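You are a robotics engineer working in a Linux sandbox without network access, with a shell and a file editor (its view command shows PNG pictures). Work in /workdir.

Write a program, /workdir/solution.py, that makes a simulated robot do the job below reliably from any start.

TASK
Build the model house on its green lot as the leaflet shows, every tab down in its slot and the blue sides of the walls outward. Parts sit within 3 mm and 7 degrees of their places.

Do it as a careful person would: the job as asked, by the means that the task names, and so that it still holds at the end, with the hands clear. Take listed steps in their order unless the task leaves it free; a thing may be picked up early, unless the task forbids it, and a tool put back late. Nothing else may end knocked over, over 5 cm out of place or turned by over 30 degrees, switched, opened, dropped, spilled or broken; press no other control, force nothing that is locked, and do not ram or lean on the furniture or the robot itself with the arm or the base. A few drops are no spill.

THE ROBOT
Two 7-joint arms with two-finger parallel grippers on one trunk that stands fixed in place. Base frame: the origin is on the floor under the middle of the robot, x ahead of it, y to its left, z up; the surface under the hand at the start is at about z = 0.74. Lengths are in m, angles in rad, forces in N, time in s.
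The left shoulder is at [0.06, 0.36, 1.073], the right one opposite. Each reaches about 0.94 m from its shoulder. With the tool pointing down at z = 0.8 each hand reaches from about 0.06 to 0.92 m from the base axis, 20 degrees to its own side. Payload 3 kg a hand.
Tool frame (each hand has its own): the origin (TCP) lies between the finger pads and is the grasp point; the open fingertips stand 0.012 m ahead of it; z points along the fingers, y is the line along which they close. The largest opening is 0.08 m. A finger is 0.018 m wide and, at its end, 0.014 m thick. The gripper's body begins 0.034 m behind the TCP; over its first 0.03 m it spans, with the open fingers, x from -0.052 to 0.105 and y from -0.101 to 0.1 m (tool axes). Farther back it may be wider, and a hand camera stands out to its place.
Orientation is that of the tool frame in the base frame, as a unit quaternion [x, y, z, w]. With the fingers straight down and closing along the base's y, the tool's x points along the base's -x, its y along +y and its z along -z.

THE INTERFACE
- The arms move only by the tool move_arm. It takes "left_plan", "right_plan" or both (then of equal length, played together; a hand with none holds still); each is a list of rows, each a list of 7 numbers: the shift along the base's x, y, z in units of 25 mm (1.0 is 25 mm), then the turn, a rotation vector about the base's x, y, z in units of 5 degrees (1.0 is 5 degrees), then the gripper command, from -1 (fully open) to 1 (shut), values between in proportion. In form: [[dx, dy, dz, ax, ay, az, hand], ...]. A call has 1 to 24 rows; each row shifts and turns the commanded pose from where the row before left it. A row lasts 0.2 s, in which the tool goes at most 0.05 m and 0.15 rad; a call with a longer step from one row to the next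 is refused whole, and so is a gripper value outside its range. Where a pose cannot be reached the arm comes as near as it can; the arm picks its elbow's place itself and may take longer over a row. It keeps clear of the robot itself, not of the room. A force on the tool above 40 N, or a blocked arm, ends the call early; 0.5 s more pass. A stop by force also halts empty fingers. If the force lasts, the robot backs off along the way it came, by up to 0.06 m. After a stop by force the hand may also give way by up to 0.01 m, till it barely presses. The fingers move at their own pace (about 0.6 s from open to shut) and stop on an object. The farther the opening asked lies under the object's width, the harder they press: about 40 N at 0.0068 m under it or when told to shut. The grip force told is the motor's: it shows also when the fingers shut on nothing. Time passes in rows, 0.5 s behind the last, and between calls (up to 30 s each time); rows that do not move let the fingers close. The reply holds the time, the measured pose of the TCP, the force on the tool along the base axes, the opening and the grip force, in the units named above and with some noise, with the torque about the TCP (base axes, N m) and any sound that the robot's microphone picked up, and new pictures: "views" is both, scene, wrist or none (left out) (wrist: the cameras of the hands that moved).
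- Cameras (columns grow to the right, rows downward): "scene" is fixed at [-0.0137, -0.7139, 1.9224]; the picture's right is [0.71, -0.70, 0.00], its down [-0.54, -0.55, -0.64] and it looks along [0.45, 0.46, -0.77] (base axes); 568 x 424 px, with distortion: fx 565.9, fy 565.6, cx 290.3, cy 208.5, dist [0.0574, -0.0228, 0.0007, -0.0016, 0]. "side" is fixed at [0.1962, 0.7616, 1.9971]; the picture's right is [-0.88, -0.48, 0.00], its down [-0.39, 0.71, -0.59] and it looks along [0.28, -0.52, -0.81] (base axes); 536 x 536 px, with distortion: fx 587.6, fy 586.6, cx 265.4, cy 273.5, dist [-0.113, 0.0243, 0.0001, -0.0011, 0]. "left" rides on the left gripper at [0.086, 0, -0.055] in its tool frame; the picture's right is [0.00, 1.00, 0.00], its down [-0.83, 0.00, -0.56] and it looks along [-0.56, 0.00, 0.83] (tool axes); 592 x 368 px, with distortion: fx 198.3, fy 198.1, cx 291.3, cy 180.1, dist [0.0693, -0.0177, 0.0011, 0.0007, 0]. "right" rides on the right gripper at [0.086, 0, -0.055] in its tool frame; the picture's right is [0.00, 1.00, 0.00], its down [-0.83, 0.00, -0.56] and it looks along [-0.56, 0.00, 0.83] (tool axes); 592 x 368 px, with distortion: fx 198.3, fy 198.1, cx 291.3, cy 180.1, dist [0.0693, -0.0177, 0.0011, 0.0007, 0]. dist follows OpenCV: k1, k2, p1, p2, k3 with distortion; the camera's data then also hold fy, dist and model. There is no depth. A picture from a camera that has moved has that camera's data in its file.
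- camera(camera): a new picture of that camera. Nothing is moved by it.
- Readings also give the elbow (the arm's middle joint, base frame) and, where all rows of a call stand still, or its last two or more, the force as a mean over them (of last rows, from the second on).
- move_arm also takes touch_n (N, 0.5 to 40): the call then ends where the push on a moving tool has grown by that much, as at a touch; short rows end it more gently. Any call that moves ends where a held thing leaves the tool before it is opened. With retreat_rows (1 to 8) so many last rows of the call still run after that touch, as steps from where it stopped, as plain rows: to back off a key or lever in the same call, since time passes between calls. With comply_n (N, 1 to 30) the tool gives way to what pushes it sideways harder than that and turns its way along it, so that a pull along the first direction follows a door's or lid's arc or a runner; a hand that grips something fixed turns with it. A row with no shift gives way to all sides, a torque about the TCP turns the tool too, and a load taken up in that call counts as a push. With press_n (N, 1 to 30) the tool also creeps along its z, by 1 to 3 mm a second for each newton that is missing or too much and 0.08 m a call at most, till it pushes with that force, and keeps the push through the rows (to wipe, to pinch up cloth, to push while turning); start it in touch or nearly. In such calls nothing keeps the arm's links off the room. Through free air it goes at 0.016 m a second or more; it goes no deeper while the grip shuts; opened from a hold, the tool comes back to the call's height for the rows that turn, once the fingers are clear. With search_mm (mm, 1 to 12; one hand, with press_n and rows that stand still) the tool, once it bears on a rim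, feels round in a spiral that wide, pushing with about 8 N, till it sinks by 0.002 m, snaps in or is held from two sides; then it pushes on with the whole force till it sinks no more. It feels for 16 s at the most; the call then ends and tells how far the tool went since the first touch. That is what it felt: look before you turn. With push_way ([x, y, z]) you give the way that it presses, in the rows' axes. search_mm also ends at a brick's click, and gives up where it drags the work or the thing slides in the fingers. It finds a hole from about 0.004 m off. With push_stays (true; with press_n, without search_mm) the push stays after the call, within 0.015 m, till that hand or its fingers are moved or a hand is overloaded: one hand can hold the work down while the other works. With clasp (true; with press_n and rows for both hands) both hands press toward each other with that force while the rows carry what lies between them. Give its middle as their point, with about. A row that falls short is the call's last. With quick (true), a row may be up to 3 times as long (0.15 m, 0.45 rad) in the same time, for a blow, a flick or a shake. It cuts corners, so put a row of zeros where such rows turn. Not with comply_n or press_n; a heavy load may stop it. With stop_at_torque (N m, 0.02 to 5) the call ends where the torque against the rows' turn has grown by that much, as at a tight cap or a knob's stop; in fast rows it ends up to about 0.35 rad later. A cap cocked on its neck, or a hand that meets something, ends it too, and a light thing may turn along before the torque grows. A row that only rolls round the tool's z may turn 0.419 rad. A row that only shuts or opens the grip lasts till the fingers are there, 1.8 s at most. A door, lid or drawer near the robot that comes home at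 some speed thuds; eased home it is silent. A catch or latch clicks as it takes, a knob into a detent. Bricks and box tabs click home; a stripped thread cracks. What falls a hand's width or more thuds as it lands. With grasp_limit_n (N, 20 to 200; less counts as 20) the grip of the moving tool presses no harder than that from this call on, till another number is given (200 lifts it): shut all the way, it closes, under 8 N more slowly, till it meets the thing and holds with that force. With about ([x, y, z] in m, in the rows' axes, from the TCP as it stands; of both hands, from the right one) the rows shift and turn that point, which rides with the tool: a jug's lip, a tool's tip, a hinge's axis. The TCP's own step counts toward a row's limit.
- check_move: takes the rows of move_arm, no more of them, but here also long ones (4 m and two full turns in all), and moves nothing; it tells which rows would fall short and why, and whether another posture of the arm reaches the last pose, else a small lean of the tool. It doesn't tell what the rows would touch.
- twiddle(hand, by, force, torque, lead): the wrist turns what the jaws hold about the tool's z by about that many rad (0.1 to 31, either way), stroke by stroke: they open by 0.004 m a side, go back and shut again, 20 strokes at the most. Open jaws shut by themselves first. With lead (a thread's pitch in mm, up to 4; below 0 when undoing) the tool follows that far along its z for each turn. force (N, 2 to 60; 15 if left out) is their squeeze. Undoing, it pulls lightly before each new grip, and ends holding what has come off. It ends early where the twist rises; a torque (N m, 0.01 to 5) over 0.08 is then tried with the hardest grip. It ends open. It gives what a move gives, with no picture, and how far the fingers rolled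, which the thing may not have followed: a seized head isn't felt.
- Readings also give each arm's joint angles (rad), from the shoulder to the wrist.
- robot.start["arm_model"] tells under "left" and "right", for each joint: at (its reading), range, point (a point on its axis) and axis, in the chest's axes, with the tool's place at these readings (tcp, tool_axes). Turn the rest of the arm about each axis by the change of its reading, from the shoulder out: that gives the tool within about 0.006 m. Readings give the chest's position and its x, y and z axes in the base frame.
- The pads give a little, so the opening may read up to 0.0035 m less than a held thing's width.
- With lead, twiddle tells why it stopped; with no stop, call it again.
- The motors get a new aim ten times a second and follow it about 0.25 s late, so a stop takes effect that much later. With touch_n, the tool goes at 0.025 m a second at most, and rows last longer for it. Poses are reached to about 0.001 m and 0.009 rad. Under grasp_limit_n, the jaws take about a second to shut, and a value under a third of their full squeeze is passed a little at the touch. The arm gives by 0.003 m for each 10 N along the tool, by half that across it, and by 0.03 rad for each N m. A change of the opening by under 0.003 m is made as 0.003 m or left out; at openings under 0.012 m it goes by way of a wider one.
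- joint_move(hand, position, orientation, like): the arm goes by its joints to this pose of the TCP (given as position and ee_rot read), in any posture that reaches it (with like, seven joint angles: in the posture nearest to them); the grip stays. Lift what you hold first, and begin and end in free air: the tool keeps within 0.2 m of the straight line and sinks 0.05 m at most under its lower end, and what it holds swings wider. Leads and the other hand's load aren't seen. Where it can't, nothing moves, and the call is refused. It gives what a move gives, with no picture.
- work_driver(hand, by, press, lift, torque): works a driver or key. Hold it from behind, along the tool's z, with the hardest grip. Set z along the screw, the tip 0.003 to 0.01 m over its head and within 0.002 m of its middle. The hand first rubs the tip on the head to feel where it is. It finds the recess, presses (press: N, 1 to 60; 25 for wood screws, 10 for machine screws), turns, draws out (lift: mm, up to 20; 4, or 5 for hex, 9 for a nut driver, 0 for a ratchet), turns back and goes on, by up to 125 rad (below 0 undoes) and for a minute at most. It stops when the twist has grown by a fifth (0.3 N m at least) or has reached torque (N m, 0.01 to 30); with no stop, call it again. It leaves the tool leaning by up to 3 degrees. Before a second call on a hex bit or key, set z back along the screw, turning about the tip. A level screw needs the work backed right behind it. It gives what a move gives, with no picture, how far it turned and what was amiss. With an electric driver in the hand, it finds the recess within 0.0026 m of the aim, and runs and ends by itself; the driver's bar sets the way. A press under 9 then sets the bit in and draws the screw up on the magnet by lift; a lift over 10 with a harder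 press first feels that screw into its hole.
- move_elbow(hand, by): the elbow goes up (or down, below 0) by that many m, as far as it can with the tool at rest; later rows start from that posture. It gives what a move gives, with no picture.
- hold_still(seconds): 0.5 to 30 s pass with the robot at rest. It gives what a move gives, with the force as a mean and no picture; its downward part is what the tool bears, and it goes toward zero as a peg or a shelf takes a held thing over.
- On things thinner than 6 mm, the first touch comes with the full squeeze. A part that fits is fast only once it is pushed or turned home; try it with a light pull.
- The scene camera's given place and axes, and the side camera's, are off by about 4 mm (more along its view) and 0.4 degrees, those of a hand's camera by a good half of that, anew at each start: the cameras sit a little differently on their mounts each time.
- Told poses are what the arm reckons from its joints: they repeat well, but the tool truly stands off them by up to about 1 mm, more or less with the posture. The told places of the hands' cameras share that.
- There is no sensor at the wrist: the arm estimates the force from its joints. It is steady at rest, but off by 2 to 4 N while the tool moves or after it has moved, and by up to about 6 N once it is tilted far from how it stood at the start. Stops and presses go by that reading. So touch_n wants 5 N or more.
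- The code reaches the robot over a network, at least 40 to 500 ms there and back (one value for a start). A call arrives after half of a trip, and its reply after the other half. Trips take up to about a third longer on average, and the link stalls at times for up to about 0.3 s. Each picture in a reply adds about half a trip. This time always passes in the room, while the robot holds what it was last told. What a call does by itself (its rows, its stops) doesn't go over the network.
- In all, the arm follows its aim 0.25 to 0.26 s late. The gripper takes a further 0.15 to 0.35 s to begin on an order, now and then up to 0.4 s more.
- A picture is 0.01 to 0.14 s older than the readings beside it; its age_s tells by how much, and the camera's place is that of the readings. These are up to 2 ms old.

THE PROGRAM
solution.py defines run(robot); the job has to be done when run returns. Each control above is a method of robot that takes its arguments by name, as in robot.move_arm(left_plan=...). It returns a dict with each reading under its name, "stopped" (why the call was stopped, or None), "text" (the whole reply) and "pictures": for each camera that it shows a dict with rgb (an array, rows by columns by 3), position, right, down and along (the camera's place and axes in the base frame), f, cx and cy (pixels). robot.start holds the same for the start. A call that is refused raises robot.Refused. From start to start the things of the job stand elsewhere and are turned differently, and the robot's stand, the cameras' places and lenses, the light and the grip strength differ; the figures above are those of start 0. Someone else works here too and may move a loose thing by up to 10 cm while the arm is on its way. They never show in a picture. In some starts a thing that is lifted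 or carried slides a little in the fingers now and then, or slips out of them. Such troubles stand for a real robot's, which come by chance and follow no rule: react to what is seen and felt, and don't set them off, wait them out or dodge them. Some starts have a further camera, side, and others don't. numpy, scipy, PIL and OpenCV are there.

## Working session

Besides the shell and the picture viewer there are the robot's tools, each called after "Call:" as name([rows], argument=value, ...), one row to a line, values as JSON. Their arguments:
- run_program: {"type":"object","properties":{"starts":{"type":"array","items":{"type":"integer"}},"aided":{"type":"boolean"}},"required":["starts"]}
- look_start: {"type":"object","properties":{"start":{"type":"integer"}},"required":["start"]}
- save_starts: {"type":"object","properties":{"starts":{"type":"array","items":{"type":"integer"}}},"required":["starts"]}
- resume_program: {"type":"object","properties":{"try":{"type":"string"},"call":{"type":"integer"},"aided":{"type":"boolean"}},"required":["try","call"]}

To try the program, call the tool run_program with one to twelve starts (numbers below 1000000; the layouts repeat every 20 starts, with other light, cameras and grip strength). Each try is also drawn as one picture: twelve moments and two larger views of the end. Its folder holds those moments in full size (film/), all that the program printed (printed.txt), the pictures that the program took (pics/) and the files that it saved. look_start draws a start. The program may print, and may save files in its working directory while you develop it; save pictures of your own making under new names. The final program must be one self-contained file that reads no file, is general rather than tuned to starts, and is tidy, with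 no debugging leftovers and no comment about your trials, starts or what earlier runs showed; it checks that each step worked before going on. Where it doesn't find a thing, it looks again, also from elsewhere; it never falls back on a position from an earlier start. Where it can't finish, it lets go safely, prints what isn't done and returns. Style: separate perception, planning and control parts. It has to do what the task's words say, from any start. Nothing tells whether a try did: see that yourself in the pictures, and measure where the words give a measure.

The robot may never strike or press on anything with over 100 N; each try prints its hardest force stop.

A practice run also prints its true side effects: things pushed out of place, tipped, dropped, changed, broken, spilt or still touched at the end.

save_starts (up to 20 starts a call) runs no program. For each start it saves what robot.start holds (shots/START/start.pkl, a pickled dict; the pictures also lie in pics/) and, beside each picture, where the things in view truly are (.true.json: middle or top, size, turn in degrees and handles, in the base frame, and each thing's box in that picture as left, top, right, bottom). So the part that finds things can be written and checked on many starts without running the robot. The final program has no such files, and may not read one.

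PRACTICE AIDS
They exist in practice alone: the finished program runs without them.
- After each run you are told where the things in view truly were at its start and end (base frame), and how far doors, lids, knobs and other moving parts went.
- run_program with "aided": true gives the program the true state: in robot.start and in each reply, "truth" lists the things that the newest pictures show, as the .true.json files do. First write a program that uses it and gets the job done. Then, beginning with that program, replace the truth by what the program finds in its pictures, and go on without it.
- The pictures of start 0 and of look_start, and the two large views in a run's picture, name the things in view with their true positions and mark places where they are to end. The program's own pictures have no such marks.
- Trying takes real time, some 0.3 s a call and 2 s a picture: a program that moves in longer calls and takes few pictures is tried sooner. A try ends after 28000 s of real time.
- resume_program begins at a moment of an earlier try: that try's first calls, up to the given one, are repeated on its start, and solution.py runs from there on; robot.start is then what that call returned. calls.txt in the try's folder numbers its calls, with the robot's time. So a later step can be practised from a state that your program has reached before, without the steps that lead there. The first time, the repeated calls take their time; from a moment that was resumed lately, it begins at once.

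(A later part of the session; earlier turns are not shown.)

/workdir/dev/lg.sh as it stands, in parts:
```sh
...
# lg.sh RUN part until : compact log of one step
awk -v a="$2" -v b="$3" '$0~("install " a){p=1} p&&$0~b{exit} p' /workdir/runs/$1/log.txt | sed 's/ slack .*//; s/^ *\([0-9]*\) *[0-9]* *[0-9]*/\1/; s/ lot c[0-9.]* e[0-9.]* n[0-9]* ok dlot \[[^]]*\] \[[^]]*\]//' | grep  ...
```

```bash
cd /workdir; cat src/e_control.py; wc runs/024_start300/log.txt runs/024_start301/log.txt
```

```text
# =============================================================================================
# Control
# =============================================================================================

# Strides and swings per row of 0.2 s.
TRAVEL, CARRY, CAREFUL, GUARDED, CREEP = (0.045, 0.14), (0.022, 0.1), (0.008, 0.05), (0.0025, 0.02), (0.001, 0.01)
TOUCH = 7.0
ROWS_PER_CALL = 24


class Dropped(Setback):
    def __init__(self, part):
        super().__init__('the %s slipped out of the fingers' % part.kind.name)
        self.part = part


class Lost(Setback):
    def __init__(self, thing):
        super().__init__('the %s is not seen where it was' % thing.kind.name)
        self.thing = thing


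def paced(start, legs):
    """One pose per row along legs of (poses, pace); the tool comes to rest at the end of each."""
    rows = []
    for poses, (stride, swing) in legs:
        path = [rows[-1] if rows else start, *poses]
        spans = [max(distance_between(a, b) / stride, angle_between(a, b) / swing, 1e-9)
                 for a, b in zip(path, path[1:])]
        marks = np.r_[0, np.cumsum(spans)]
        for mark in np.linspace(0, marks[-1], int(np.ceil(marks[-1])) + 1)[1:]:
            k = min(np.searchsorted(marks, mark), len(spans))
            rows.append(nudge(path[k - 1], difference(path[k], path[k - 1]) * (mark - marks[k - 1]) / spans[k - 1]))
        rows.append(path[-1])
    return rows


class Hand:
    """One arm and its gripper: moves them, and keeps track of what they hold."""

    def __init__(self, rig, name):
        self.rig, self.name, self.arm, self.eye = rig, name, Arm(name, rig.robot.start), Eye()
        self.opening, self.tries = WIDEST, 0
        self.aim = self.part = self.grasp = self.part_width = self.held_width = None

    def read(self, what):
        return np.array(self.rig.reading['%s_%s' % (self.name, what)])

    @property
    def tool(self):
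        return pose(Rotation.from_quat(self.read('ee_rot')).as_matrix(), self.read('position'))

    @property
    def origin(self):
        """The pose from which the next rows count: the last aim, and a share of the error made in reaching it."""
        if self.aim is None or not self.is_at(self.aim, 6 * MM, 3 * DEG):
            return self.tool
        return nudge(self.aim, 0.4 * difference(self.tool, self.aim))

    @property
    def width(self):
        return float(self.read('gripper_width'))

    @property
    def shape(self):
        return self.arm.shape(self.tool, self.width, self.read('joint angles'))

    @property
    def slouch(self):
        """How far the elbow has strayed from the top of its circle."""
        return np.linalg.norm(self.read('elbow') - self.arm.links(self.tool[:3, 3], self.tool[:3, 2]).elbow)

    def is_at(self, goal, distance, angle):
        return distance_between(self.tool, goal) < distance and angle_between(self.tool, goal) < angle

    def rows(self, poses):
        """The rows that lead from the first of these poses through the others."""
        steps = [difference(b, a) / np.repeat([25 * MM, 5 * DEG], 3) for a, b in zip(poses, poses[1:])]
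        return [[*step.tolist(), 1 - float(self.opening) / 0.04] for step in steps]

    def track_load(self):
        """Carry the held part's pose along, and notice when it is gone."""
        if self.part:
            self.part.pose = self.tool @ inverse(self.grasp)
            slipped = '(%s hand): the held thing left' % self.name in (self.rig.reading['stopped'] or '')
            if slipped or self.width < 0.45 * self.held_width:
                part, self.part = self.part, None
                raise Dropped(part)

    def follow(self, legs, pace):
        """Go through free air, and check that the hand got there."""
        if not legs:
            return
        goal = legs[-1][-1]
        stopped = self.rig.play({self: paced(self.origin, [(leg, pace) for leg in legs])})
        if not stopped and not self.is_at(goal, 3 * MM, 2 * DEG) and self.is_at(goal, 12 * MM, 5 * DEG):
            self.aim = None
            stopped = self.rig.play({self: paced(self.tool, [([goal], CAREFUL)])})
        if stopped or not self.is_at(goal, 5 * MM, 3 * DEG):
            self.arm.balk(goal)
            raise Setback('the %s hand did not get where it was sent' % self.name)

    def feel(self, *stages, touch=TOUCH):
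        """Go to each (pose, pace) in turn, stopping at a touch. Returns whether something was touched."""
        return bool(self.rig.play({self: paced(self.origin, [([goal], pace) for goal, pace in stages])}, touch_n=touch))

    def ease(self):
        """Stop pushing against whatever holds the tool back."""
        if self.aim is not None and not self.is_at(self.aim, 1.2 * MM, 2 * DEG):
            self.rig.play({self: [self.tool] * 2})

    def grope(self, way, force, breadth):
        """Push along a way while feeling round for the hole."""
        self.rig.play({self: [self.origin] * 2}, press_n=force, search_mm=breadth / MM, push_way=way.tolist())
        self.aim = None

    def raise_elbow(self):
        if self.slouch > 0.07:
            self.rig.call('move_elbow', hand=self.name, by=0.2)

    def unwind(self):
        """Take up the plain posture again, if the joints have wandered from it; the hand must be in free air."""
        tool = self.tool
        plain = self.arm.plain_posture(tool)
        if self.slouch > 0.07 or abs(self.read('joint angles')[0] - plain[0]) > 0.9:
            self.rig.call('joint_move', hand=self.name, position=tool[:3, 3].tolist(),
                          orientation=Rotation.from_matrix(tool[:3, :3]).as_quat().tolist(), like=plain.tolist())

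    def set_opening(self, opening):
        if abs(opening - self.opening) > 2 * MM:
            self.opening = opening
            self.rig.play({self: [self.origin]})

    def take(self, part, grasp, width):
        """Close on a part, and check by the opening that it is between the fingers."""
        self.set_opening(0)
        if not max(width - 5 * MM, 1 * MM) < self.width < width + 4 * MM:
            raise Setback('the fingers did not close on the ' + part.kind.name)
        self.part, self.grasp, self.part_width, self.held_width, self.tries = part, grasp, width, self.width, 0

    def let_go(self, opening):
        """Open, and draw back along the fingers."""
        self.part = None
        self.set_opening(opening)
        self.rig.play({self: paced(self.origin, [([backed(self.tool, 12 * MM)], (0.005, 0.05)),
                                                 ([backed(self.tool, BACK_OFF)], CARRY)])})


class Rig:
    """The robot: its two hands and its latest readings."""

    def __init__(self, robot):
        self.robot, self.reading = robot, robot.start
        self.hands = [Hand(self, name) for name in ('left', 'right')]

    def other(self, hand):
        return self.hands[hand is self.hands[0]]

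    def holder(self, part):
        return next((hand for hand in self.hands if hand.part is part), None)

    def hand_of(self, arm):
        return next(hand for hand in self.hands if hand.arm is arm)

    def call(self, control, **arguments):
        try:
            self.reading = getattr(self.robot, control)(**arguments)
        except self.robot.Refused as refusal:
            raise Setback(refusal) from None
        for hand in self.hands:
            hand.track_load()

    def play(self, paths, **guards):
        """Play one pose per row for each hand given. Returns why the robot stopped early, or None."""
        count = max(map(len, paths.values()))
        paths = {hand: [hand.origin, *path, *path[-1:] * (count - len(path))] for hand, path in paths.items()}
        for hand in paths:
            hand.aim = None
        for first in range(0, count, ROWS_PER_CALL):
            pieces = {hand: path[first:first + ROWS_PER_CALL + 1] for hand, path in paths.items()}
            if not all(hand.is_at(piece[0], 12 * MM, 5 * DEG) for hand, piece in pieces.items()):
                return 'fell short'
            self.call('move_arm', **{hand.name + '_plan': hand.rows(piece) for hand, piece in pieces.items()}, **guards)
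            if self.reading['stopped']:
                return self.reading['stopped']
        for hand, path in paths.items():
            hand.aim = path[-1]
        return None

    def move_both(self, goals):
        """Both empty hands at once, on straight lines high above the table."""
        if self.play({hand: paced(hand.origin, [(hand.arm.sweep(hand.tool, goal), TRAVEL)])
                      for hand, goal in zip(self.hands, goals)}):
            raise Setback('the hands were stopped on their way')

    def picture(self, hand, world):
        picture = self.robot.camera(camera=hand.name)['pictures'][hand.name]
        robot_parts = fingers(hand.tool, hand.width) + self.other(hand).shape
        return View(hand.eye, picture, robot_parts, world.known(), world.table)
  376  5169 27636 runs/024_start300/log.txt
  798 12289 65285 runs/024_start301/log.txt
 1174 17458 92921 total
```

```bash
cd /workdir; grep -n "install gable" runs/024_start300/log.txt | head -3; awk 'NR>=150' runs/024_start300/log.txt | sed 's/ slack .*//' | grep -v "feel.* - left" | cut -c1-170 | head -150
```

```text
168: 217   485   58 install gable
188: 244   540   61 install gable
211: 270   593   65 install gable
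 196   440   56   pick left tilt7 g[55.5  0.  53. ] o15
 196   440   56   pick_up door wall
 199   447   56    confirm True c2.9 e0.98 n2687 ok [-0.1  0.3  0. ] [-0.1 -0.   0.2] ERR[ 0.1 -0.4  2.2]
 202   455   56    take w5.3 F[-1.3  0.5  0.8]
 203   457   56  place left tilt8 k0 c0.1
 203   457   56  insert left
 206   469   57   post_observer d(tool) [  0. 258. 116.]
 208   469   57   fit_in_hand c2.6 e0.89 n9590 ok in tool [-0.8  0.  -0.1] [-0.  -0.2  0. ] ERR[-0.3  0.1  1. ]
 208   469   57   fit_with_lot part c2.6 e0.89 n9770 ok lot c2.6 e0.84 n55702 ok dlot [ 0.1  0.2 -0.7] [-0.   0.   0.1] seat [  2.1 -14.   22.6] [ 0.1  0.1 -0.3]
 208   469   57   lower left
 213   480   58   fit_in_hand c2.5 e0.93 n8666 ok in tool [-0.1  0.1  0.6] [-0.  -0.2  0. ] ERR[ 0.2 -0.   0.9]
 213   480   58   fit_with_lot part c2.5 e0.93 n8682 ok lot c2.6 e0.84 n58693 ok dlot [0.1 0.1 0.1] [ 0. -0. -0.] seat [ 0.7  0.2 -0.4] [ 0.1 -0.  -0.2]
 217   485   58  fit_with_lot part c2.5 e0.94 n7094 ok lot c2.6 e0.83 n54360 ok dlot [-0.  -0.2 -0.2] [ 0. -0. -0.] seat [ 0.5  0.3 -0.5] [ 0.1  0.1 -0.1]
 217   485   58 install gable
 217   485   58  locate gable
 224   501   59   search gable v2 c2.8 e0.79 n6099 ok at [675. 461. 795.] z[ -0.   0. 100.] ERR[0.  0.2 1.6]
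 224   501   59  take gable
 224   501   60   pick left tilt7 g[ 0.  0. 75.] o15
 224   501   60   pick_up gable
 227   511   60    raise_elbow left 0.07->0.05
 228   511   60    confirm True c2.9 e0.97 n1322 ok [0.2 0.3 0.1] [-0.  -0.   0.3] ERR[0.2 0.5 1.7]
 231   519   60    take w5.3 F[-1.  -0.1  0.8]
 232   521   60  place left tilt8 k0 c0.2
 232   521   60  insert left
 233   522   60   LET GO gable [674. 462. 828.]
 235   524   60 SAY setback: the gable slipped out of the fingers
 235   524   60 recover Dropped('the gable slipped out of the fingers')
 237   528   60  locate gable 0.300 0.300
 242   536   61   search gable v2 c2.8 e0.84 n2135 ok at [674. 461. 795.] z[ -0.   0. 100.] ERR[-0.7 -1.   1.6]
 244   540   61   search gable v3 c2.0 e0.86 n10231 ok at [674. 461. 795.] z[ -0.   0. 100.] ERR[-0.5 -0.9  1.7]
 244   540   61 install gable
 244   540   61  locate gable
 248   547   62   search gable v2 c2.8 e0.87 n6131 ok at [675. 461. 795.] z[ -0.   0. 100.] ERR[ 0.2 -0.8  1.6]
 248   547   62  take gable
 248   547   62   pick left tilt7 g[ 0.  0. 75.] o15
 248   547   62   pick_up gable
 251   553   62    raise_elbow left 0.08->0.07
 252   553   63    confirm True c2.9 e0.97 n1334 ok [-0.2  0.7  0. ] [-0.1 -0.1 -0. ] ERR[-0.  -0.1  1.7]
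 255   561   63    take w5.3 F[0.2 0.  0.1]
 256   563   63  place left tilt8 k0 c0.2
 256   563   63  insert left
 259   577   63   post_observer d(tool) [  95. -243.  212.]
 261   577   63   fit_in_hand c2.7 e0.89 n3271 ok in tool [ 0.   0.2 -0.8] [-0.1  0.   0. ] ERR[ 0.2 -0.4  2.5]
 261   577   64   fit_with_lot part c2.6 e0.89 n3249 ok lot c2.5 e0.95 n36116 ok dlot [ 0.3 -0.5  0.2] [-0.   0.  -0.1] seat [ -1.1 -14.6  22.6] [0.2 0.3 0.2]
 261   577   64   lower left
 266   588   64   fit_in_hand c2.0 e0.94 n2556 ok in tool [ 0.6 -0.1 -0.1] [ 0.1  0.2 -0. ] ERR[ 0.2 -0.2  3.2]
 266   588   64   fit_with_lot part c2.0 e0.94 n2552 ok lot c2.7 e0.96 n35853 ok dlot [ 0.1  0.2 -0.1] [-0.  0. -0.] seat [-0.2 -0.1  1.3] [-0.3  0.   0.3]
 270   593   65  fit_with_lot part c2.1 e0.93 n2955 ok lot c2.6 e0.98 n39132 ok dlot [-0.2 -0.2 -0.1] [-0.  0.  0.] seat [-0.1  0.1  0.6] [ 0.2 -0.2  0.3]
 270   593   65 install gable
 270   593   65  locate gable
 276   611   65   raise_elbow left 0.09->0.07
 277   611   65   search gable v2 c2.8 e0.80 n7585 ok at [663. 493. 795.] z[ -0.   0. 100.] ERR[0.  0.2 1.7]
 277   611   65  take gable
 277   611   66   pick left tilt0 g[ 0.  0. 75.] o22
 277   611   66   pick_up gable
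 281   620   66    confirm True c2.8 e0.90 n1386 ok [-0.4 -0.8  0.1] [0.1 0.1 0.3] ERR[-0.3 -0.6  1.7]
 284   628   66    take w5.3 F[-2.1 -0.4 -0.6]
 285   630   66  place left tilt0 k0 c0.1
 285   630   66  insert left
 286   633   66   LET GO gable [657. 361. 828.]
 288   635   66 SAY setback: the gable slipped out of the fingers
 288   635   66 recover Dropped('the gable slipped out of the fingers')
 290   639   66  locate gable 0.300 0.300
 295   647   67   search gable v2 c2.7 e0.72 n5745 ok at [690. 335. 761.] z[ 71. -70.   0.] ERR[ 0.5 -0.7  1.7]
 298   655   67   search gable v3 c2.7 e0.67 n13765 ok at [690. 335. 761.] z[ 71. -70.  -0.] ERR[ 0.2 -0.8  1.7]
 298   655   67 install gable
 298   655   67  locate gable
 302   663   68   search gable v2 c2.6 e0.71 n17315 ok at [690. 336. 761.] z[ 71. -70.   1.] ERR[-0.1 -0.1  2.3]
 302   663   68  take gable
 302   663   69   pick left tilt0 g[47.6 10.8 23.6] o78
 302   663   69   pick_up gable
 304   669   70    confirm True c2.7 e0.76 n8878 ok [0.7 0.  0. ] [0.1 0.1 0. ] ERR[ 0.6 -0.1  2.2]
 307   677   70    take w67.9 F[-1.3  0.1  0.4]
 308   680   70  place NONE
 308   680   70  hand_over left
 314   694   71   fit_in_hand c1.7 e0.34 n12346 BAD in tool [0. 0. 0.] [0. 0. 0.] ERR[-4.3 -3.9 43.3]
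 317   703   71 SAY setback: the fingers did not close on the gable
 317   703   71 recover Setback('the fingers did not close on the gable')
 319   707   71 install gable
 319   707   71  place NONE
 319   707   71  hand_over left
 325   719   72   fit_in_hand c1.2 e0.23 n11986 BAD in tool [0. 0. 0.] [0. 0. 0.] ERR[12.3 -4.6 45.7]
 328   728   72 SAY setback: the fingers did not close on the gable
 328   728   72 recover Setback('the fingers did not close on the gable')
 330   731   72 install gable
 330   731   72  place NONE
 330   731   72  hand_over left
 336   744   73   fit_in_hand c1.8 e0.35 n12321 BAD in tool [0. 0. 0.] [0. 0. 0.] ERR[-6.9 -7.3 47.2]
 339   752   73 SAY setback: the fingers did not close on the gable
 339   752   73 recover Setback('the fingers did not close on the gable')
 341   756   73 install gable
 341   756   73  place NONE
 341   756   73  hand_over left
 348   774   74   fit_in_hand c1.0 e0.22 n8728 BAD in tool [0. 0. 0.] [0. 0. 0.] ERR[12.4 21.6 41.9]
 351   783   74 SAY setback: the fingers did not close on the gable
 351   783   74 recover Setback('the fingers did not close on the gable')
 353   786   74 install gable
 353   786   74  place NONE
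 353   786   74  hand_over left
 360   804   75   fit_in_hand c1.9 e0.33 n15142 BAD in tool [0. 0. 0.] [0. 0. 0.] ERR[-7.5 -7.6 49. ]
 363   813   75 SAY setback: the fingers did not close on the gable
 363   813   75 recover Setback('the fingers did not close on the gable')
 365   816   75 install gable
 365   816   75  place NONE
 365   816   75  hand_over left
 371   828   75   fit_in_hand c1.7 e0.30 n15279 BAD in tool [0. 0. 0.] [0. 0. 0.] ERR[11.1 -6.  48.1]
 374   836   75 SAY setback: the fingers did not close on the gable
 374   836   75 recover Setback('the fingers did not close on the gable')
 376   840   75 install gable
 376   840   75  place NONE
 376   840   76  hand_over left
 383   858   76   fit_in_hand c0.2 e0.22 n11574 BAD in tool [0. 0. 0.] [0. 0. 0.] ERR[11.6 22.3 44.2]
 386   867   76 SAY setback: the fingers did not close on the gable
 386   867   76 recover Setback('the fingers did not close on the gable')
 388   870   76 install gable
 388   870   76  place NONE
 388   870   77  hand_over left
 394   884   77   fit_in_hand c0.2 e0.22 n11656 BAD in tool [0. 0. 0.] [0. 0. 0.] ERR[11.8 22.  44.8]
 397   892   77 SAY setback: the fingers did not close on the gable
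 397   892   77 recover Setback('the fingers did not close on the gable')
 399   896   77 install gable
 399   896   77  place NONE
 399   896   77  hand_over left
 406   914   78   fit_in_hand c0.6 e0.20 n12461 BAD in tool [0. 0. 0.] [0. 0. 0.] ERR[-8.4 -9.5 50. ]
 409   922   78 SAY setback: the fingers did not close on the gable
 409   922   78 recover Setback('the fingers did not close on the gable')
 411   926   78 install gable
 411   926   78  place NONE
 411   926   78  hand_over left
 413   931   78   raise_elbow right 0.07->0.04
 418   938   78   fit_in_hand c1.8 e0.31 n18787 BAD in tool [0. 0. 0.] [0. 0. 0.] ERR[ -9.1 -10.3  50.5]
 421   946   78 SAY setback: the fingers did not close on the gable
 421   946   78 recover Setback('the fingers did not close on the gable')
 423   950   78 install gable
 423   950   79  place NONE
 423   950   79  hand_over left
 429   960   79   fit_in_hand c1.7 e0.23 n15546 BAD in tool [0. 0. 0.] [0. 0. 0.] ERR[  3.3 -26.5  55. ]
 432   968   79 SAY setback: the fingers did not close on the gable
 432   968   79 recover Setback('the fingers did not close on the gable')
 434   972   79 install gable
 434   972   79  place NONE
 434   972   80  hand_over left
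 441   990   80   fit_in_hand c0.1 e0.18 n11696 BAD in tool [0. 0. 0.] [0. 0. 0.] ERR[ 5.9 22.3 57. ]
 444   999   80 SAY setback: the fingers did not close on the gable
 444   999   80 recover Setback('the fingers did not close on the gable')
 446  1002   80 install gable
 446  1002   80  place NONE
 446  1002   80  hand_over left
 453  1020   81   fit_in_hand c1.6 e0.19 n13481 BAD in tool [0. 0. 0.] [0. 0. 0.] ERR[  3.8 -26.7  56.1]
 456  1028   81 SAY setback: the fingers did not close on the gable
```

```bash
cd /workdir; sed -n 1,420p src/c_perception.py
```

```text
# =============================================================================================
# Perception
# =============================================================================================

# A colour is told relative to the table's: the logarithm of its brightness, and of its red and
# its blue over its green. Each paint is a mixture of (share, three means, three spreads).
PAINT_COLOURS = {
    TABLE: [(0.7, 0.0, 0.0, 0.0, 0.12, 0.012, 0.015), (0.3, -0.25, 0.005, -0.005, 0.22, 0.02, 0.025)],
    WHITE: [(0.42, 0.25, 0.03, -0.065, 0.18, 0.015, 0.02), (0.45, -0.25, 0.035, -0.075, 0.32, 0.025, 0.035),
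            (0.13, -1.0, 0.05, -0.12, 0.3, 0.035, 0.035)],
    BLUE: [(0.68, -0.7, -0.23, 0.07, 0.32, 0.05, 0.038), (0.22, -0.95, -0.1, 0.02, 0.35, 0.07, 0.06),
           (0.1, -1.35, -0.27, 0.0, 0.25, 0.05, 0.06)],
    GLASS: [(0.6, -1.3, -0.26, -0.04, 0.3, 0.08, 0.09), (0.4, -1.1, 0.0, -0.05, 0.4, 0.1, 0.09)],
    RED: [(0.5, -0.55, 0.65, -0.06, 0.35, 0.22, 0.05), (0.25, -0.7, 0.35, -0.12, 0.5, 0.17, 0.08),
          (0.25, -1.3, 0.78, -0.22, 0.4, 0.1, 0.09)],
    WOOD: [(0.52, -0.05, 0.16, -0.29, 0.18, 0.025, 0.045), (0.36, -0.6, 0.17, -0.31, 0.35, 0.035, 0.055),
           (0.12, -1.3, 0.23, -0.42, 0.3, 0.04, 0.06)],
    FLOOR: [(0.55, -0.3, 0.28, -0.37, 0.28, 0.04, 0.055), (0.45, -1.15, 0.23, -0.3, 0.35, 0.045, 0.07)],
    LAWN: [(0.8, -0.42, -0.25, -0.56, 0.16, 0.025, 0.04), (0.2, -0.8, -0.22, -0.53, 0.3, 0.05, 0.08)],
    SOIL: [(1.0, -1.35, 0.2, -0.16, 0.25, 0.07, 0.09)],
    SLOT: [(0.6, -1.35, 0.05, -0.34, 0.5, 0.2, 0.2), (0.4, -1.7, 0.11, -0.08, 0.5, 0.07, 0.08)],
    SLATE: [(0.7, -0.6, -0.01, 0.025, 0.18, 0.015, 0.018), (0.3, -1.1, 0.02, -0.03, 0.28, 0.05, 0.08)],
    PINK: [(1.0, -0.15, 0.39, 0.11, 0.24, 0.035, 0.03)],
    LEAF: [(0.7, -0.9, -0.27, -0.43, 0.25, 0.05, 0.07), (0.3, -1.45, -0.27, -0.43, 0.22, 0.06, 0.11)],
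    BARK: [(1.0, -0.9, 0.2, -0.21, 0.3, 0.06, 0.07)],
    PAPER: [(0.7, 0.25, 0.04, -0.09, 0.2, 0.025, 0.04), (0.3, -0.3, 0.0, -0.15, 0.45, 0.12, 0.2)],
    BRICK: [(0.35, -1.1, -0.01, 0.02, 0.26, 0.02, 0.02), (0.35, -1.2, 0.03, -0.14, 0.22, 0.11, 0.07),
            (0.3, -1.6, -0.14, -0.2, 0.3, 0.09, 0.16)],
}
DARK_FLOOR = 8.0
# Colours are quantised on a scale that is finest near grey.
COLOUR_SCALE = np.array([2.0, 0.08, 0.08], np.float32)
COLOUR_LOW = np.array([-0.95, -2.8, -3.1], np.float32)
COLOUR_STEP = np.array([0.03, 0.1, 0.1], np.float32)
COLOUR_BINS = (46, 62, 55)


def colour_odds():
    """For every paint, the log-likelihood of every quantised colour."""
    axes = [scale * np.sinh(low + step * (np.arange(bins) + 0.5))
            for scale, low, step, bins in zip(COLOUR_SCALE, COLOUR_LOW, COLOUR_STEP, COLOUR_BINS)]
    odds = np.zeros((len(PAINT_COLOURS) + 1, np.prod(COLOUR_BINS)), np.float32)
    for paint, mixture in PAINT_COLOURS.items():
        density = 0
        for share, *numbers in mixture:
            bells = [np.exp(-0.5 * ((axis - mean) / spread) ** 2) / (2.507 * spread)
                     for axis, mean, spread in zip(axes, numbers[:3], numbers[3:])]
            density = density + share * np.einsum('i,j,k->ijk', *bells).ravel()
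        odds[paint] = np.log(density + 0.3)
    odds[ANYTHING] = 1.0
    return odds


def typical_tone(mixture):
    _, light, red, blue = mixture[0][:4]
    return np.exp(light - (red + blue) / 3 + np.array([red, 0, blue]))


COLOUR_ODDS = colour_odds()
PAINT_TONES = np.array([np.ones(3)] + [typical_tone(PAINT_COLOURS[paint]) for paint in sorted(PAINT_COLOURS)])


def colour_of(logs):
    return np.stack([logs.mean(-1), logs[..., 0] - logs[..., 1], logs[..., 2] - logs[..., 1]], -1)


class Canvas:
    """What a pinhole camera would see of the known things: the paint and 1 / depth of each pixel."""
    NEAREST = 0.015

    def __init__(self, lens, paint, nearness):
        self.lens, self.paint, self.nearness = lens, paint, nearness

    def copy(self):
        return Canvas(self.lens, self.paint.copy(), self.nearness.copy())

    def draw(self, things, camera):
        for thing in things:
            relative = inverse(camera) @ thing.pose
            eye = inverse(relative)[:3, 3]
            for lift, patches in ((1.0, thing.kind.faces), (1.0001, thing.kind.decals)):
                for patch in patches:
                    distance = (patch.points[0] - eye) @ patch.normal
                    if distance < -1e-5:
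                        plane = relative[:3, :3] @ patch.normal * (lift / distance)
                        self.fill(apply(relative, patch.points), plane, patch.paint)
        return self

    def cropped(self, points):
        """The part of a polygon that lies in front of the camera."""
        depths, kept = points[:, 2] - self.NEAREST, []
        if depths.min() >= 0:
            return points
        for k in range(len(points)):
            if depths[k - 1] * depths[k] < 0:
                kept.append(points[k] + (points[k - 1] - points[k]) * depths[k] / (depths[k] - depths[k - 1]))
            if depths[k] >= 0:
                kept.append(points[k])
        return np.array(kept)

    def fill(self, points, plane, paint):
        if points[:, 2].max() < self.NEAREST:
            return
        points = self.cropped(points)
        nearest, farthest = points[:, 2].min(), points[:, 2].max()
        focal, centre = self.lens
        pixels = points[:, :2] / points[:, 2:] * focal + centre
        x0, y0 = np.maximum(pixels.min(0), 0).astype(int)
        x1, y1 = np.minimum(pixels.max(0) + 2, self.paint.shape[::-1]).astype(int)
        if x1 <= x0 or y1 <= y0:
            return
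        mask = np.zeros((y1 - y0, x1 - x0), np.uint8)
        cv2.fillConvexPoly(mask, np.round((pixels - (x0, y0)) * 16).astype(np.int32), 1, shift=4)
        nearness = ((np.arange(x0, x1) - centre[0]) * (plane[0] / focal) + plane[2]
                    + (np.arange(y0, y1)[:, None] - centre[1]) * (plane[1] / focal))
        nearness = np.clip(nearness, 1 / farthest, 1.0001 / nearest)
        front = (mask > 0) & (nearness > self.nearness[y0:y1, x0:x1])
        self.nearness[y0:y1, x0:x1][front] = nearness[front]
        self.paint[y0:y1, x0:x1][front] = paint


class Table:
    """The table top: its height, the corners of the part known to be there, and the flat bases that stand on it."""

    def __init__(self, bases):
        self.height, self.low, self.high = 0.74, np.array([0.35, -0.55]), np.array([1.1, 0.55])
        self.bases = bases

    def support(self, point):
        """The height of the level surface under a point."""
        return max((base.pose[2, 3] for base in self.bases if base.pose is not None
                    and (np.abs(apply(inverse(base.pose), point)) < base.kind.body.high)[:2].all()), default=self.height)

    def grid(self, low, high, cell):
        xs, ys = [np.arange(low[k], high[k], cell) for k in (0, 1)]
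        return np.stack(np.meshgrid(xs, ys, [self.height], indexing='ij'), -1)[:, :, 0].astype(np.float32)

    def inset(self, point):
        """How far a point lies inside the edges."""
        return np.minimum(point[:2] - self.low, self.high - point[:2]).min()

    def find_edges(self, views):
        """Its near and side edges are the innermost steps in brightness that run all the way along."""
        xs, steps = self.brightness_steps(views, (0.2, -0.45), (0.4, 0.45), 0)
        self.low[0] = xs[steps > 0.08].max(initial=0.28)
        ys, steps = self.brightness_steps(views, (0.45, -0.95), (1.05, 0.95), 1)
        for corner, side in ((self.low, -1), (self.high, 1)):
            corner[1] = side * np.abs(ys[(side * ys > 0.45) & (steps > 0.08)]).min(initial=0.75)

    def brightness_steps(self, views, low, high, axis):
        """Places along one axis, and the typical change in brightness at each."""
        grid, steps = np.moveaxis(self.grid(low, high, 5 * MM), axis, 1), []
        for view in views:
            local = apply(inverse(view.camera), grid)
            index = view.index(view.pixels(local))
            light = np.where(view.blind.take(index) | (local[..., 2] < 0.05), np.nan, view.rgb[..., 1].take(index))
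            steps.append(np.abs(np.log((light[:, 2:] + DARK_FLOOR) / (light[:, :-2] + DARK_FLOOR))))
        return grid[0, 1:-1, axis], np.ma.median(np.ma.masked_invalid(np.vstack(steps)), 0).filled(0)


class Eye:
    """What has been learnt about one hand's camera: its true place on the mount, and its colour cast."""

    def __init__(self):
        self.mount = np.eye(4)
        self.table_colour = None


class View:
    """One picture of a hand's camera, undistorted, with its colours told relative to the table's."""

    def __init__(self, eye, picture, robot_parts, things, table):
        self.eye, self.slack, self.table = eye, np.eye(4), table
        axes = np.array([picture['right'], picture['down'], picture['along']]).T
        self.told = pose(Rotation.from_matrix(axes).as_matrix(), picture['position'])
        self.focal, self.centre = picture['f'], np.array([picture['cx'], picture['cy']]) - 0.5
        self.size = np.array(picture['rgb'].shape[1::-1])
        lenses = [np.array([[self.focal, 0, self.centre[0]], [0, focal_y, self.centre[1]], [0, 0, 1]])
                  for focal_y in (picture.get('fy', self.focal), self.focal)]
        maps = cv2.initUndistortRectifyMap(lenses[0], np.array(picture.get('dist', [0.0] * 5), float), None,
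                                           lenses[1], tuple(self.size), cv2.CV_32FC1)
        rgb = cv2.remap(np.ascontiguousarray(picture['rgb']), *maps, cv2.INTER_CUBIC)
        self.blind = self.blind_spots(maps, robot_parts)
        self.rgb = cv2.GaussianBlur(rgb, (0, 0), 0.6)
        logs = np.log(self.rgb.astype(np.float32) + DARK_FLOOR)
        self.table_colour = self.balance(logs, things)
        colours = colour_of(logs - self.table_colour.astype(np.float32))
        bins = ((np.arcsinh(colours / COLOUR_SCALE) - COLOUR_LOW) / COLOUR_STEP).astype(np.int32)
        self.code = np.ravel_multi_index(np.moveaxis(bins, -1, 0), COLOUR_BINS, mode='clip').astype(np.int32)
        self.backdrop = self.inland = self.odds = self.ceiling = None

    @property
    def camera(self):
        return self.told @ self.eye.mount @ self.slack

    def blank(self):
        shape = self.size[::-1]
        return Canvas((self.focal, self.centre), np.zeros(shape, np.uint8), np.full(shape, 0.1, np.float32))

    def blind_spots(self, maps, robot_parts):
        """Pixels that show the robot itself or lie outside the picture."""
        hidden = self.blank().draw(robot_parts, self.camera).nearness > 0.1
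        hidden |= (maps[0] < 0) | (maps[0] > self.size[0] - 1) | (maps[1] < 0) | (maps[1] > 0.92 * self.size[1])
        hidden[[0, -1]] = hidden[:, [0, -1]] = True
        return cv2.dilate(hidden.astype(np.uint8), np.ones((7, 7), np.uint8)) > 0

    def bare_table(self):
        canvas, camera = self.blank(), self.camera.astype(np.float32)
        across, down = [((np.arange(n) - c) / self.focal).astype(np.float32) for n, c in zip(self.size, self.centre)]
        rays = [row[0] * across + row[1] * down[:, None] + row[2] for row in camera[:3]]
        nearness = np.maximum(rays[2] / np.float32(self.table.height - camera[2, 3]), 0.1)
        canvas.paint[:] = TABLE
        for k in (0, 1):
            reach = camera[k, 3] + rays[k] / nearness
            canvas.paint[(reach < self.table.low[k]) | (reach > self.table.high[k])] = ANYTHING
        canvas.nearness[:] = nearness
        return canvas

    def balance(self, logs, things):
        """The table's colour in this picture: the commonest grey where the table ought to be."""
        logs = logs[::3, ::3][((self.bare_table().draw(things, self.camera).paint == TABLE) & ~self.blind)[::3, ::3]]
        colours, known = colour_of(logs), self.eye.table_colour
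        if len(logs) < 300:
            return np.full(3, 4.9) if known is None else known
        cast = np.median(colours[:, 1:], 0) if known is None else colour_of(known)[1:]
        for tolerance in (0.04, 0.03, 0.02):
            grey = (np.abs(colours[:, 1:] - cast) < tolerance).all(1) & (colours[:, 0] > 4.1)
            if grey.sum() < 300:
                return np.median(logs, 0) if known is None else known
            if known is None:
                cast = np.median(colours[grey, 1:], 0)
        tint = np.array([cast[0], 0, cast[1]])
        self.eye.table_colour = np.percentile(colours[grey, 0], 65) + tint - tint.mean()
        return self.eye.table_colour

    def expect(self, things, aloft=False):
        """Take these things as known, so that only what they don't explain counts as evidence.

        What shows against the unknown room counts for nothing, except when a thing held aloft is sought.
        """
        self.backdrop = self.bare_table().draw([thing for thing in things if thing.pose is not None], self.camera)
        self.backdrop.nearness[self.blind] = 1000
        self.backdrop.paint[self.backdrop.paint == PAPER] = ANYTHING
        nearby = [grow(self.backdrop.paint, np.ones((5, 5), np.uint8)) for grow in (cv2.dilate, cv2.erode)]
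        self.inland = nearby[0] == nearby[1]
        self.ceiling = np.where(self.backdrop.paint == ANYTHING, np.float32(2 * aloft), np.float32(3))
        self.odds = np.max([COLOUR_ODDS[paint, self.code] - doubt
                            for paint, doubt in zip([self.backdrop.paint, *nearby], (0, 0.7, 0.7))], 0)

    def pixels(self, local):
        """Pixel places of points in the camera's frame."""
        return local[..., :2] * (self.focal / np.maximum(local[..., 2:], 1e-3)) + self.centre

    def index(self, pixels):
        """Flat indices of pixel places; what falls outside lands on the blind border."""
        columns = np.clip(pixels[..., 0] + 0.5, 0, self.size[0] - 1).astype(np.int32)
        return np.clip(pixels[..., 1] + 0.5, 0, self.size[1] - 1).astype(np.int32) * self.size[0] + columns

    def evidence(self, local, paints):
        """How much better these paints explain the picture at these points, and which are in sight."""
        index = self.index(self.pixels(local))
        in_sight = (local[..., 2] > 0.02) & (self.backdrop.nearness.take(index) * (local[..., 2] - 2 * MM) < 1)
        gain = COLOUR_ODDS.take(paints * COLOUR_ODDS.shape[1] + self.code.take(index)) - self.odds.take(index)
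        return np.clip(gain, -3, self.ceiling.take(index)) * in_sight, in_sight


def colour_scores(kind, poses, views, samples):
    """For each pose: the evidence summed over the pixels the thing would cover, and their number."""
    skin = kind.skin
    points, normals, paints = skin.point[:samples], skin.normal[:samples], skin.paint[:samples]
    scores, covered = np.zeros((2, len(poses)))
    for view in views:
        relative = (inverse(view.camera) @ poses).astype(np.float32)
        axes, origins = relative[:, :3, :3], relative[:, None, :3, 3]
        local = points @ axes.transpose(0, 2, 1) + origins
        eyes = -(origins @ axes)[:, 0]
        facing = eyes @ normals.T - (points * normals).sum(1)
        seen = skin.seen[((eyes - kind.body.middle) @ SIGHT_LINES.T).argmax(1), :samples]
        gain, in_sight = view.evidence(local, paints)
        area = np.maximum(facing, 0) * (seen & in_sight) / np.maximum(local[..., 2], 0.02) ** 3
        area *= view.focal ** 2 * skin.area / len(points)
        scores += (gain * area).sum(1)
        covered += area.sum(1)
    return scores, covered


def match_edges(view, thing, canvas, reach):
    """Look across each edge of the thing that is in sight for the edge in the picture, up to `reach` px off."""
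    edge, relative = thing.kind.outline, inverse(view.camera) @ thing.pose
    to_eye = inverse(relative)[:3, 3] - edge.point
    contour = (to_eye * edge.beyond).sum(1) <= 0
    local = apply(relative, edge.point)
    live = np.flatnonzero(((to_eye * edge.normal).sum(1) > 0) & (contour | ~edge.rounded) & (local[:, 2] > 0.02))
    local = local[live]
    pixels = view.pixels(local)
    stroke = view.pixels(local + edge.tangent[live] @ relative[:3, :3].T * edge.length[live, None]) - pixels
    outward = unit(stroke[:, ::-1] * (-1, 1))
    inner, outer = view.index(pixels - 1.0 * outward), view.index(pixels + 2.0 * outward)
    nearness = np.maximum(canvas.nearness.take(inner), canvas.nearness.take(outer))
    clear = (nearness * (local[:, 2] - 6 * MM) < 1) & (canvas.paint.take(inner) == edge.paint[live])
    live, local, pixels, outward, outer = live[clear], local[clear], pixels[clear], outward[clear], outer[clear]
    if not len(live):
        return None
    offsets = np.arange(-reach - 1, reach + 1.01, 0.5)
    places = (pixels[:, None] + offsets[:, None] * outward[:, None]).astype(np.float32)
    profile = cv2.remap(view.rgb, places, None, cv2.INTER_LINEAR) * np.exp(-view.table_colour)
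    slope = profile[:, 3:] + profile[:, 2:-1] - profile[:, 1:-2] - profile[:, :-3]
    offsets = (offsets[3:] + offsets[:-3]) / 2
    contrast = PAINT_TONES[canvas.paint.take(outer)] - PAINT_TONES[edge.paint[live]]
    strength = np.maximum((slope * unit(contrast)[:, None]).sum(2), 0.6 * np.linalg.norm(slope, axis=2))
    before, peak, after = strength[:, :-2], strength[:, 1:-1], strength[:, 2:]
    merit = np.where((peak >= before) & (peak > after), np.sqrt(peak), 0) * np.exp(-0.7 * (offsets[1:-1] / reach) ** 2)
    best = np.arange(len(live)), merit.argmax(1)
    miss = offsets[1:-1][best[1]] + 0.25 * (before - after)[best] / np.minimum((before + after - 2 * peak)[best], -1e-6)
    push = np.c_[outward, -(outward * local[:, :2]).sum(1) / local[:, 2]] * (view.focal / local[:, 2:])
    return SimpleNamespace(
        point=apply(view.camera, local), push=push @ view.camera[:3, :3].T, miss=np.clip(miss, -reach, reach),
        sure=np.clip(peak[best] / (0.11 * np.sqrt(profile.mean((1, 2)) + 0.05)) - 0.3, 0, 1) * (merit[best] > 0),
        blur=np.hypot(0.7, 0.5 * MM * view.focal / local[:, 2]),
        weight=np.linalg.norm(stroke[clear], axis=1) * np.where(contour[live], 1, 0.5)
        * np.where(contrast.any(1), 1, 0.4))


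class Freedom:
    """A small unknown motion in a given frame, and how far it is expected to go (mm, degrees)."""

    def __init__(self, frame, shifts, turns):
        self.frame, self.step = frame, np.zeros(6)
        self.spread = np.r_[np.broadcast_to(shifts, 3) * MM, np.broadcast_to(turns, 3) * DEG]

    @property
    def motion(self):
        return shift(self.step[:3]) @ turn(self.step[3:])

    def moved(self, T):
        return self.frame @ self.motion @ inverse(self.frame) @ T


def leverage(frame, edges):
    """How each matched edge moves in the picture with a small motion in this frame."""
    return np.c_[edges.push @ frame[:3, :3], np.cross(edges.point - frame[:3, 3], edges.push) @ frame[:3, :3]]


def adjust(fits, views, reaches=(4, 3, 2, 2), slacks=None, mounts=None):
    """Fit things to the edges in the views, whose backdrops must leave them out.

    fits, slacks and mounts give a Freedom for each thing, view and eye that may move.
    """
    slacks, mounts = slacks or {}, mounts or {}
    freedoms = [*fits.values(), *slacks.values(), *mounts.values()]
    columns = {id(freedom): slice(6 * k, 6 * k + 6) for k, freedom in enumerate(freedoms)}
    stiffness = np.concatenate([freedom.spread for freedom in freedoms]) ** -2.0
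    starts = {thing: thing.pose for thing in fits}
    starts.update({view: view.slack for view in slacks})
    starts.update({eye: eye.mount for eye in mounts})
    for reach in reaches:
        rows, misses, weights = [np.zeros((0, len(stiffness)))], [[]], [[]]
        for view in views:
            canvas = view.backdrop.copy().draw(fits, view.camera)
            for thing, freedom in fits.items():
                edges = match_edges(view, thing, canvas, reach)
                if edges is None:
                    continue
                row = np.zeros((len(edges.miss), len(stiffness)))
                row[:, columns[id(freedom)]] = leverage(freedom.frame @ freedom.motion, edges)
                for wobble in (slacks.get(view), mounts.get(view.eye)):
                    if wobble:
                        row[:, columns[id(wobble)]] = -leverage(view.camera, edges)
                rows.append(row)
                misses.append(edges.miss)
                weights.append(0.05 * edges.sure * edges.weight / edges.blur ** 4)
        rows, misses, weights = np.vstack(rows), np.concatenate(misses), np.concatenate(weights)
        steps, change = np.concatenate([freedom.step for freedom in freedoms]), np.zeros(len(stiffness))
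        for tolerance in (0.6 * reach, 0.4 * reach, 0.25 * reach):
            weighted = rows.T * (weights / (1 + ((misses - rows @ change) / tolerance) ** 2))
            change = np.linalg.solve(weighted @ rows + np.diag(stiffness), weighted @ misses - stiffness * steps)
        for freedom in freedoms:
            freedom.step = freedom.step + change[columns[id(freedom)]]
        for thing, freedom in fits.items():
            thing.pose = freedom.moved(starts[thing])
        for view, freedom in slacks.items():
            view.slack = starts[view] @ freedom.motion
        for eye, freedom in mounts.items():
            eye.mount = starts[eye] @ freedom.motion


def judge(thing, views):
    """How well the thing at its pose explains the views, whose backdrops must leave it out."""
    (score,), (covered,) = colour_scores(thing.kind, thing.pose[None], views, None)
    length = found = 0
    for view in views:
        edges = match_edges(view, thing, view.backdrop.copy().draw([thing], view.camera), 2)
        if edges is not None:
            length += (edges.weight / edges.blur).sum()
            found += (edges.weight / edges.blur) @ (edges.sure * np.exp(-0.5 * (edges.miss / edges.blur) ** 2))
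    colour, edges = score / max(covered, 1), found / max(length, 1)
    return SimpleNamespace(score=max(score + 0.5 * covered, 0) * edges ** 2, covered=covered, colour=colour,
                           edges=edges, plausible=edges > 0.35 and colour > 1.2,
                           good=edges > 0.57 and colour > (0.1 if edges > 0.72 else 0.5) and covered > 100)


class Relief:
    """The height of the known things over the table, seen from straight above."""
    CELL, ABOVE = 3 * MM, 60.0

    def __init__(self, things, table):
        self.table, self.corner = table, np.array([0.1, 1.0])
        camera = shift(self.corner, table.height + self.ABOVE) @ turn(EX, np.pi)
        canvas = Canvas((self.ABOVE / self.CELL, np.zeros(2)), np.zeros((670, 400), np.uint8),
                        np.full((670, 400), 1 / self.ABOVE))
        self.heights = camera[2, 3] - 1 / canvas.draw(things, camera).nearness

    def at(self, points):
        cells = ((points[..., :2] - self.corner) * (1, -1) / self.CELL + 0.5).astype(int)
        return self.heights[np.clip(cells[..., 1], 0, 669), np.clip(cells[..., 0], 0, 399)]

    def rest(self, kind, poses):
        """The poses lowered or raised until they touch."""
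```

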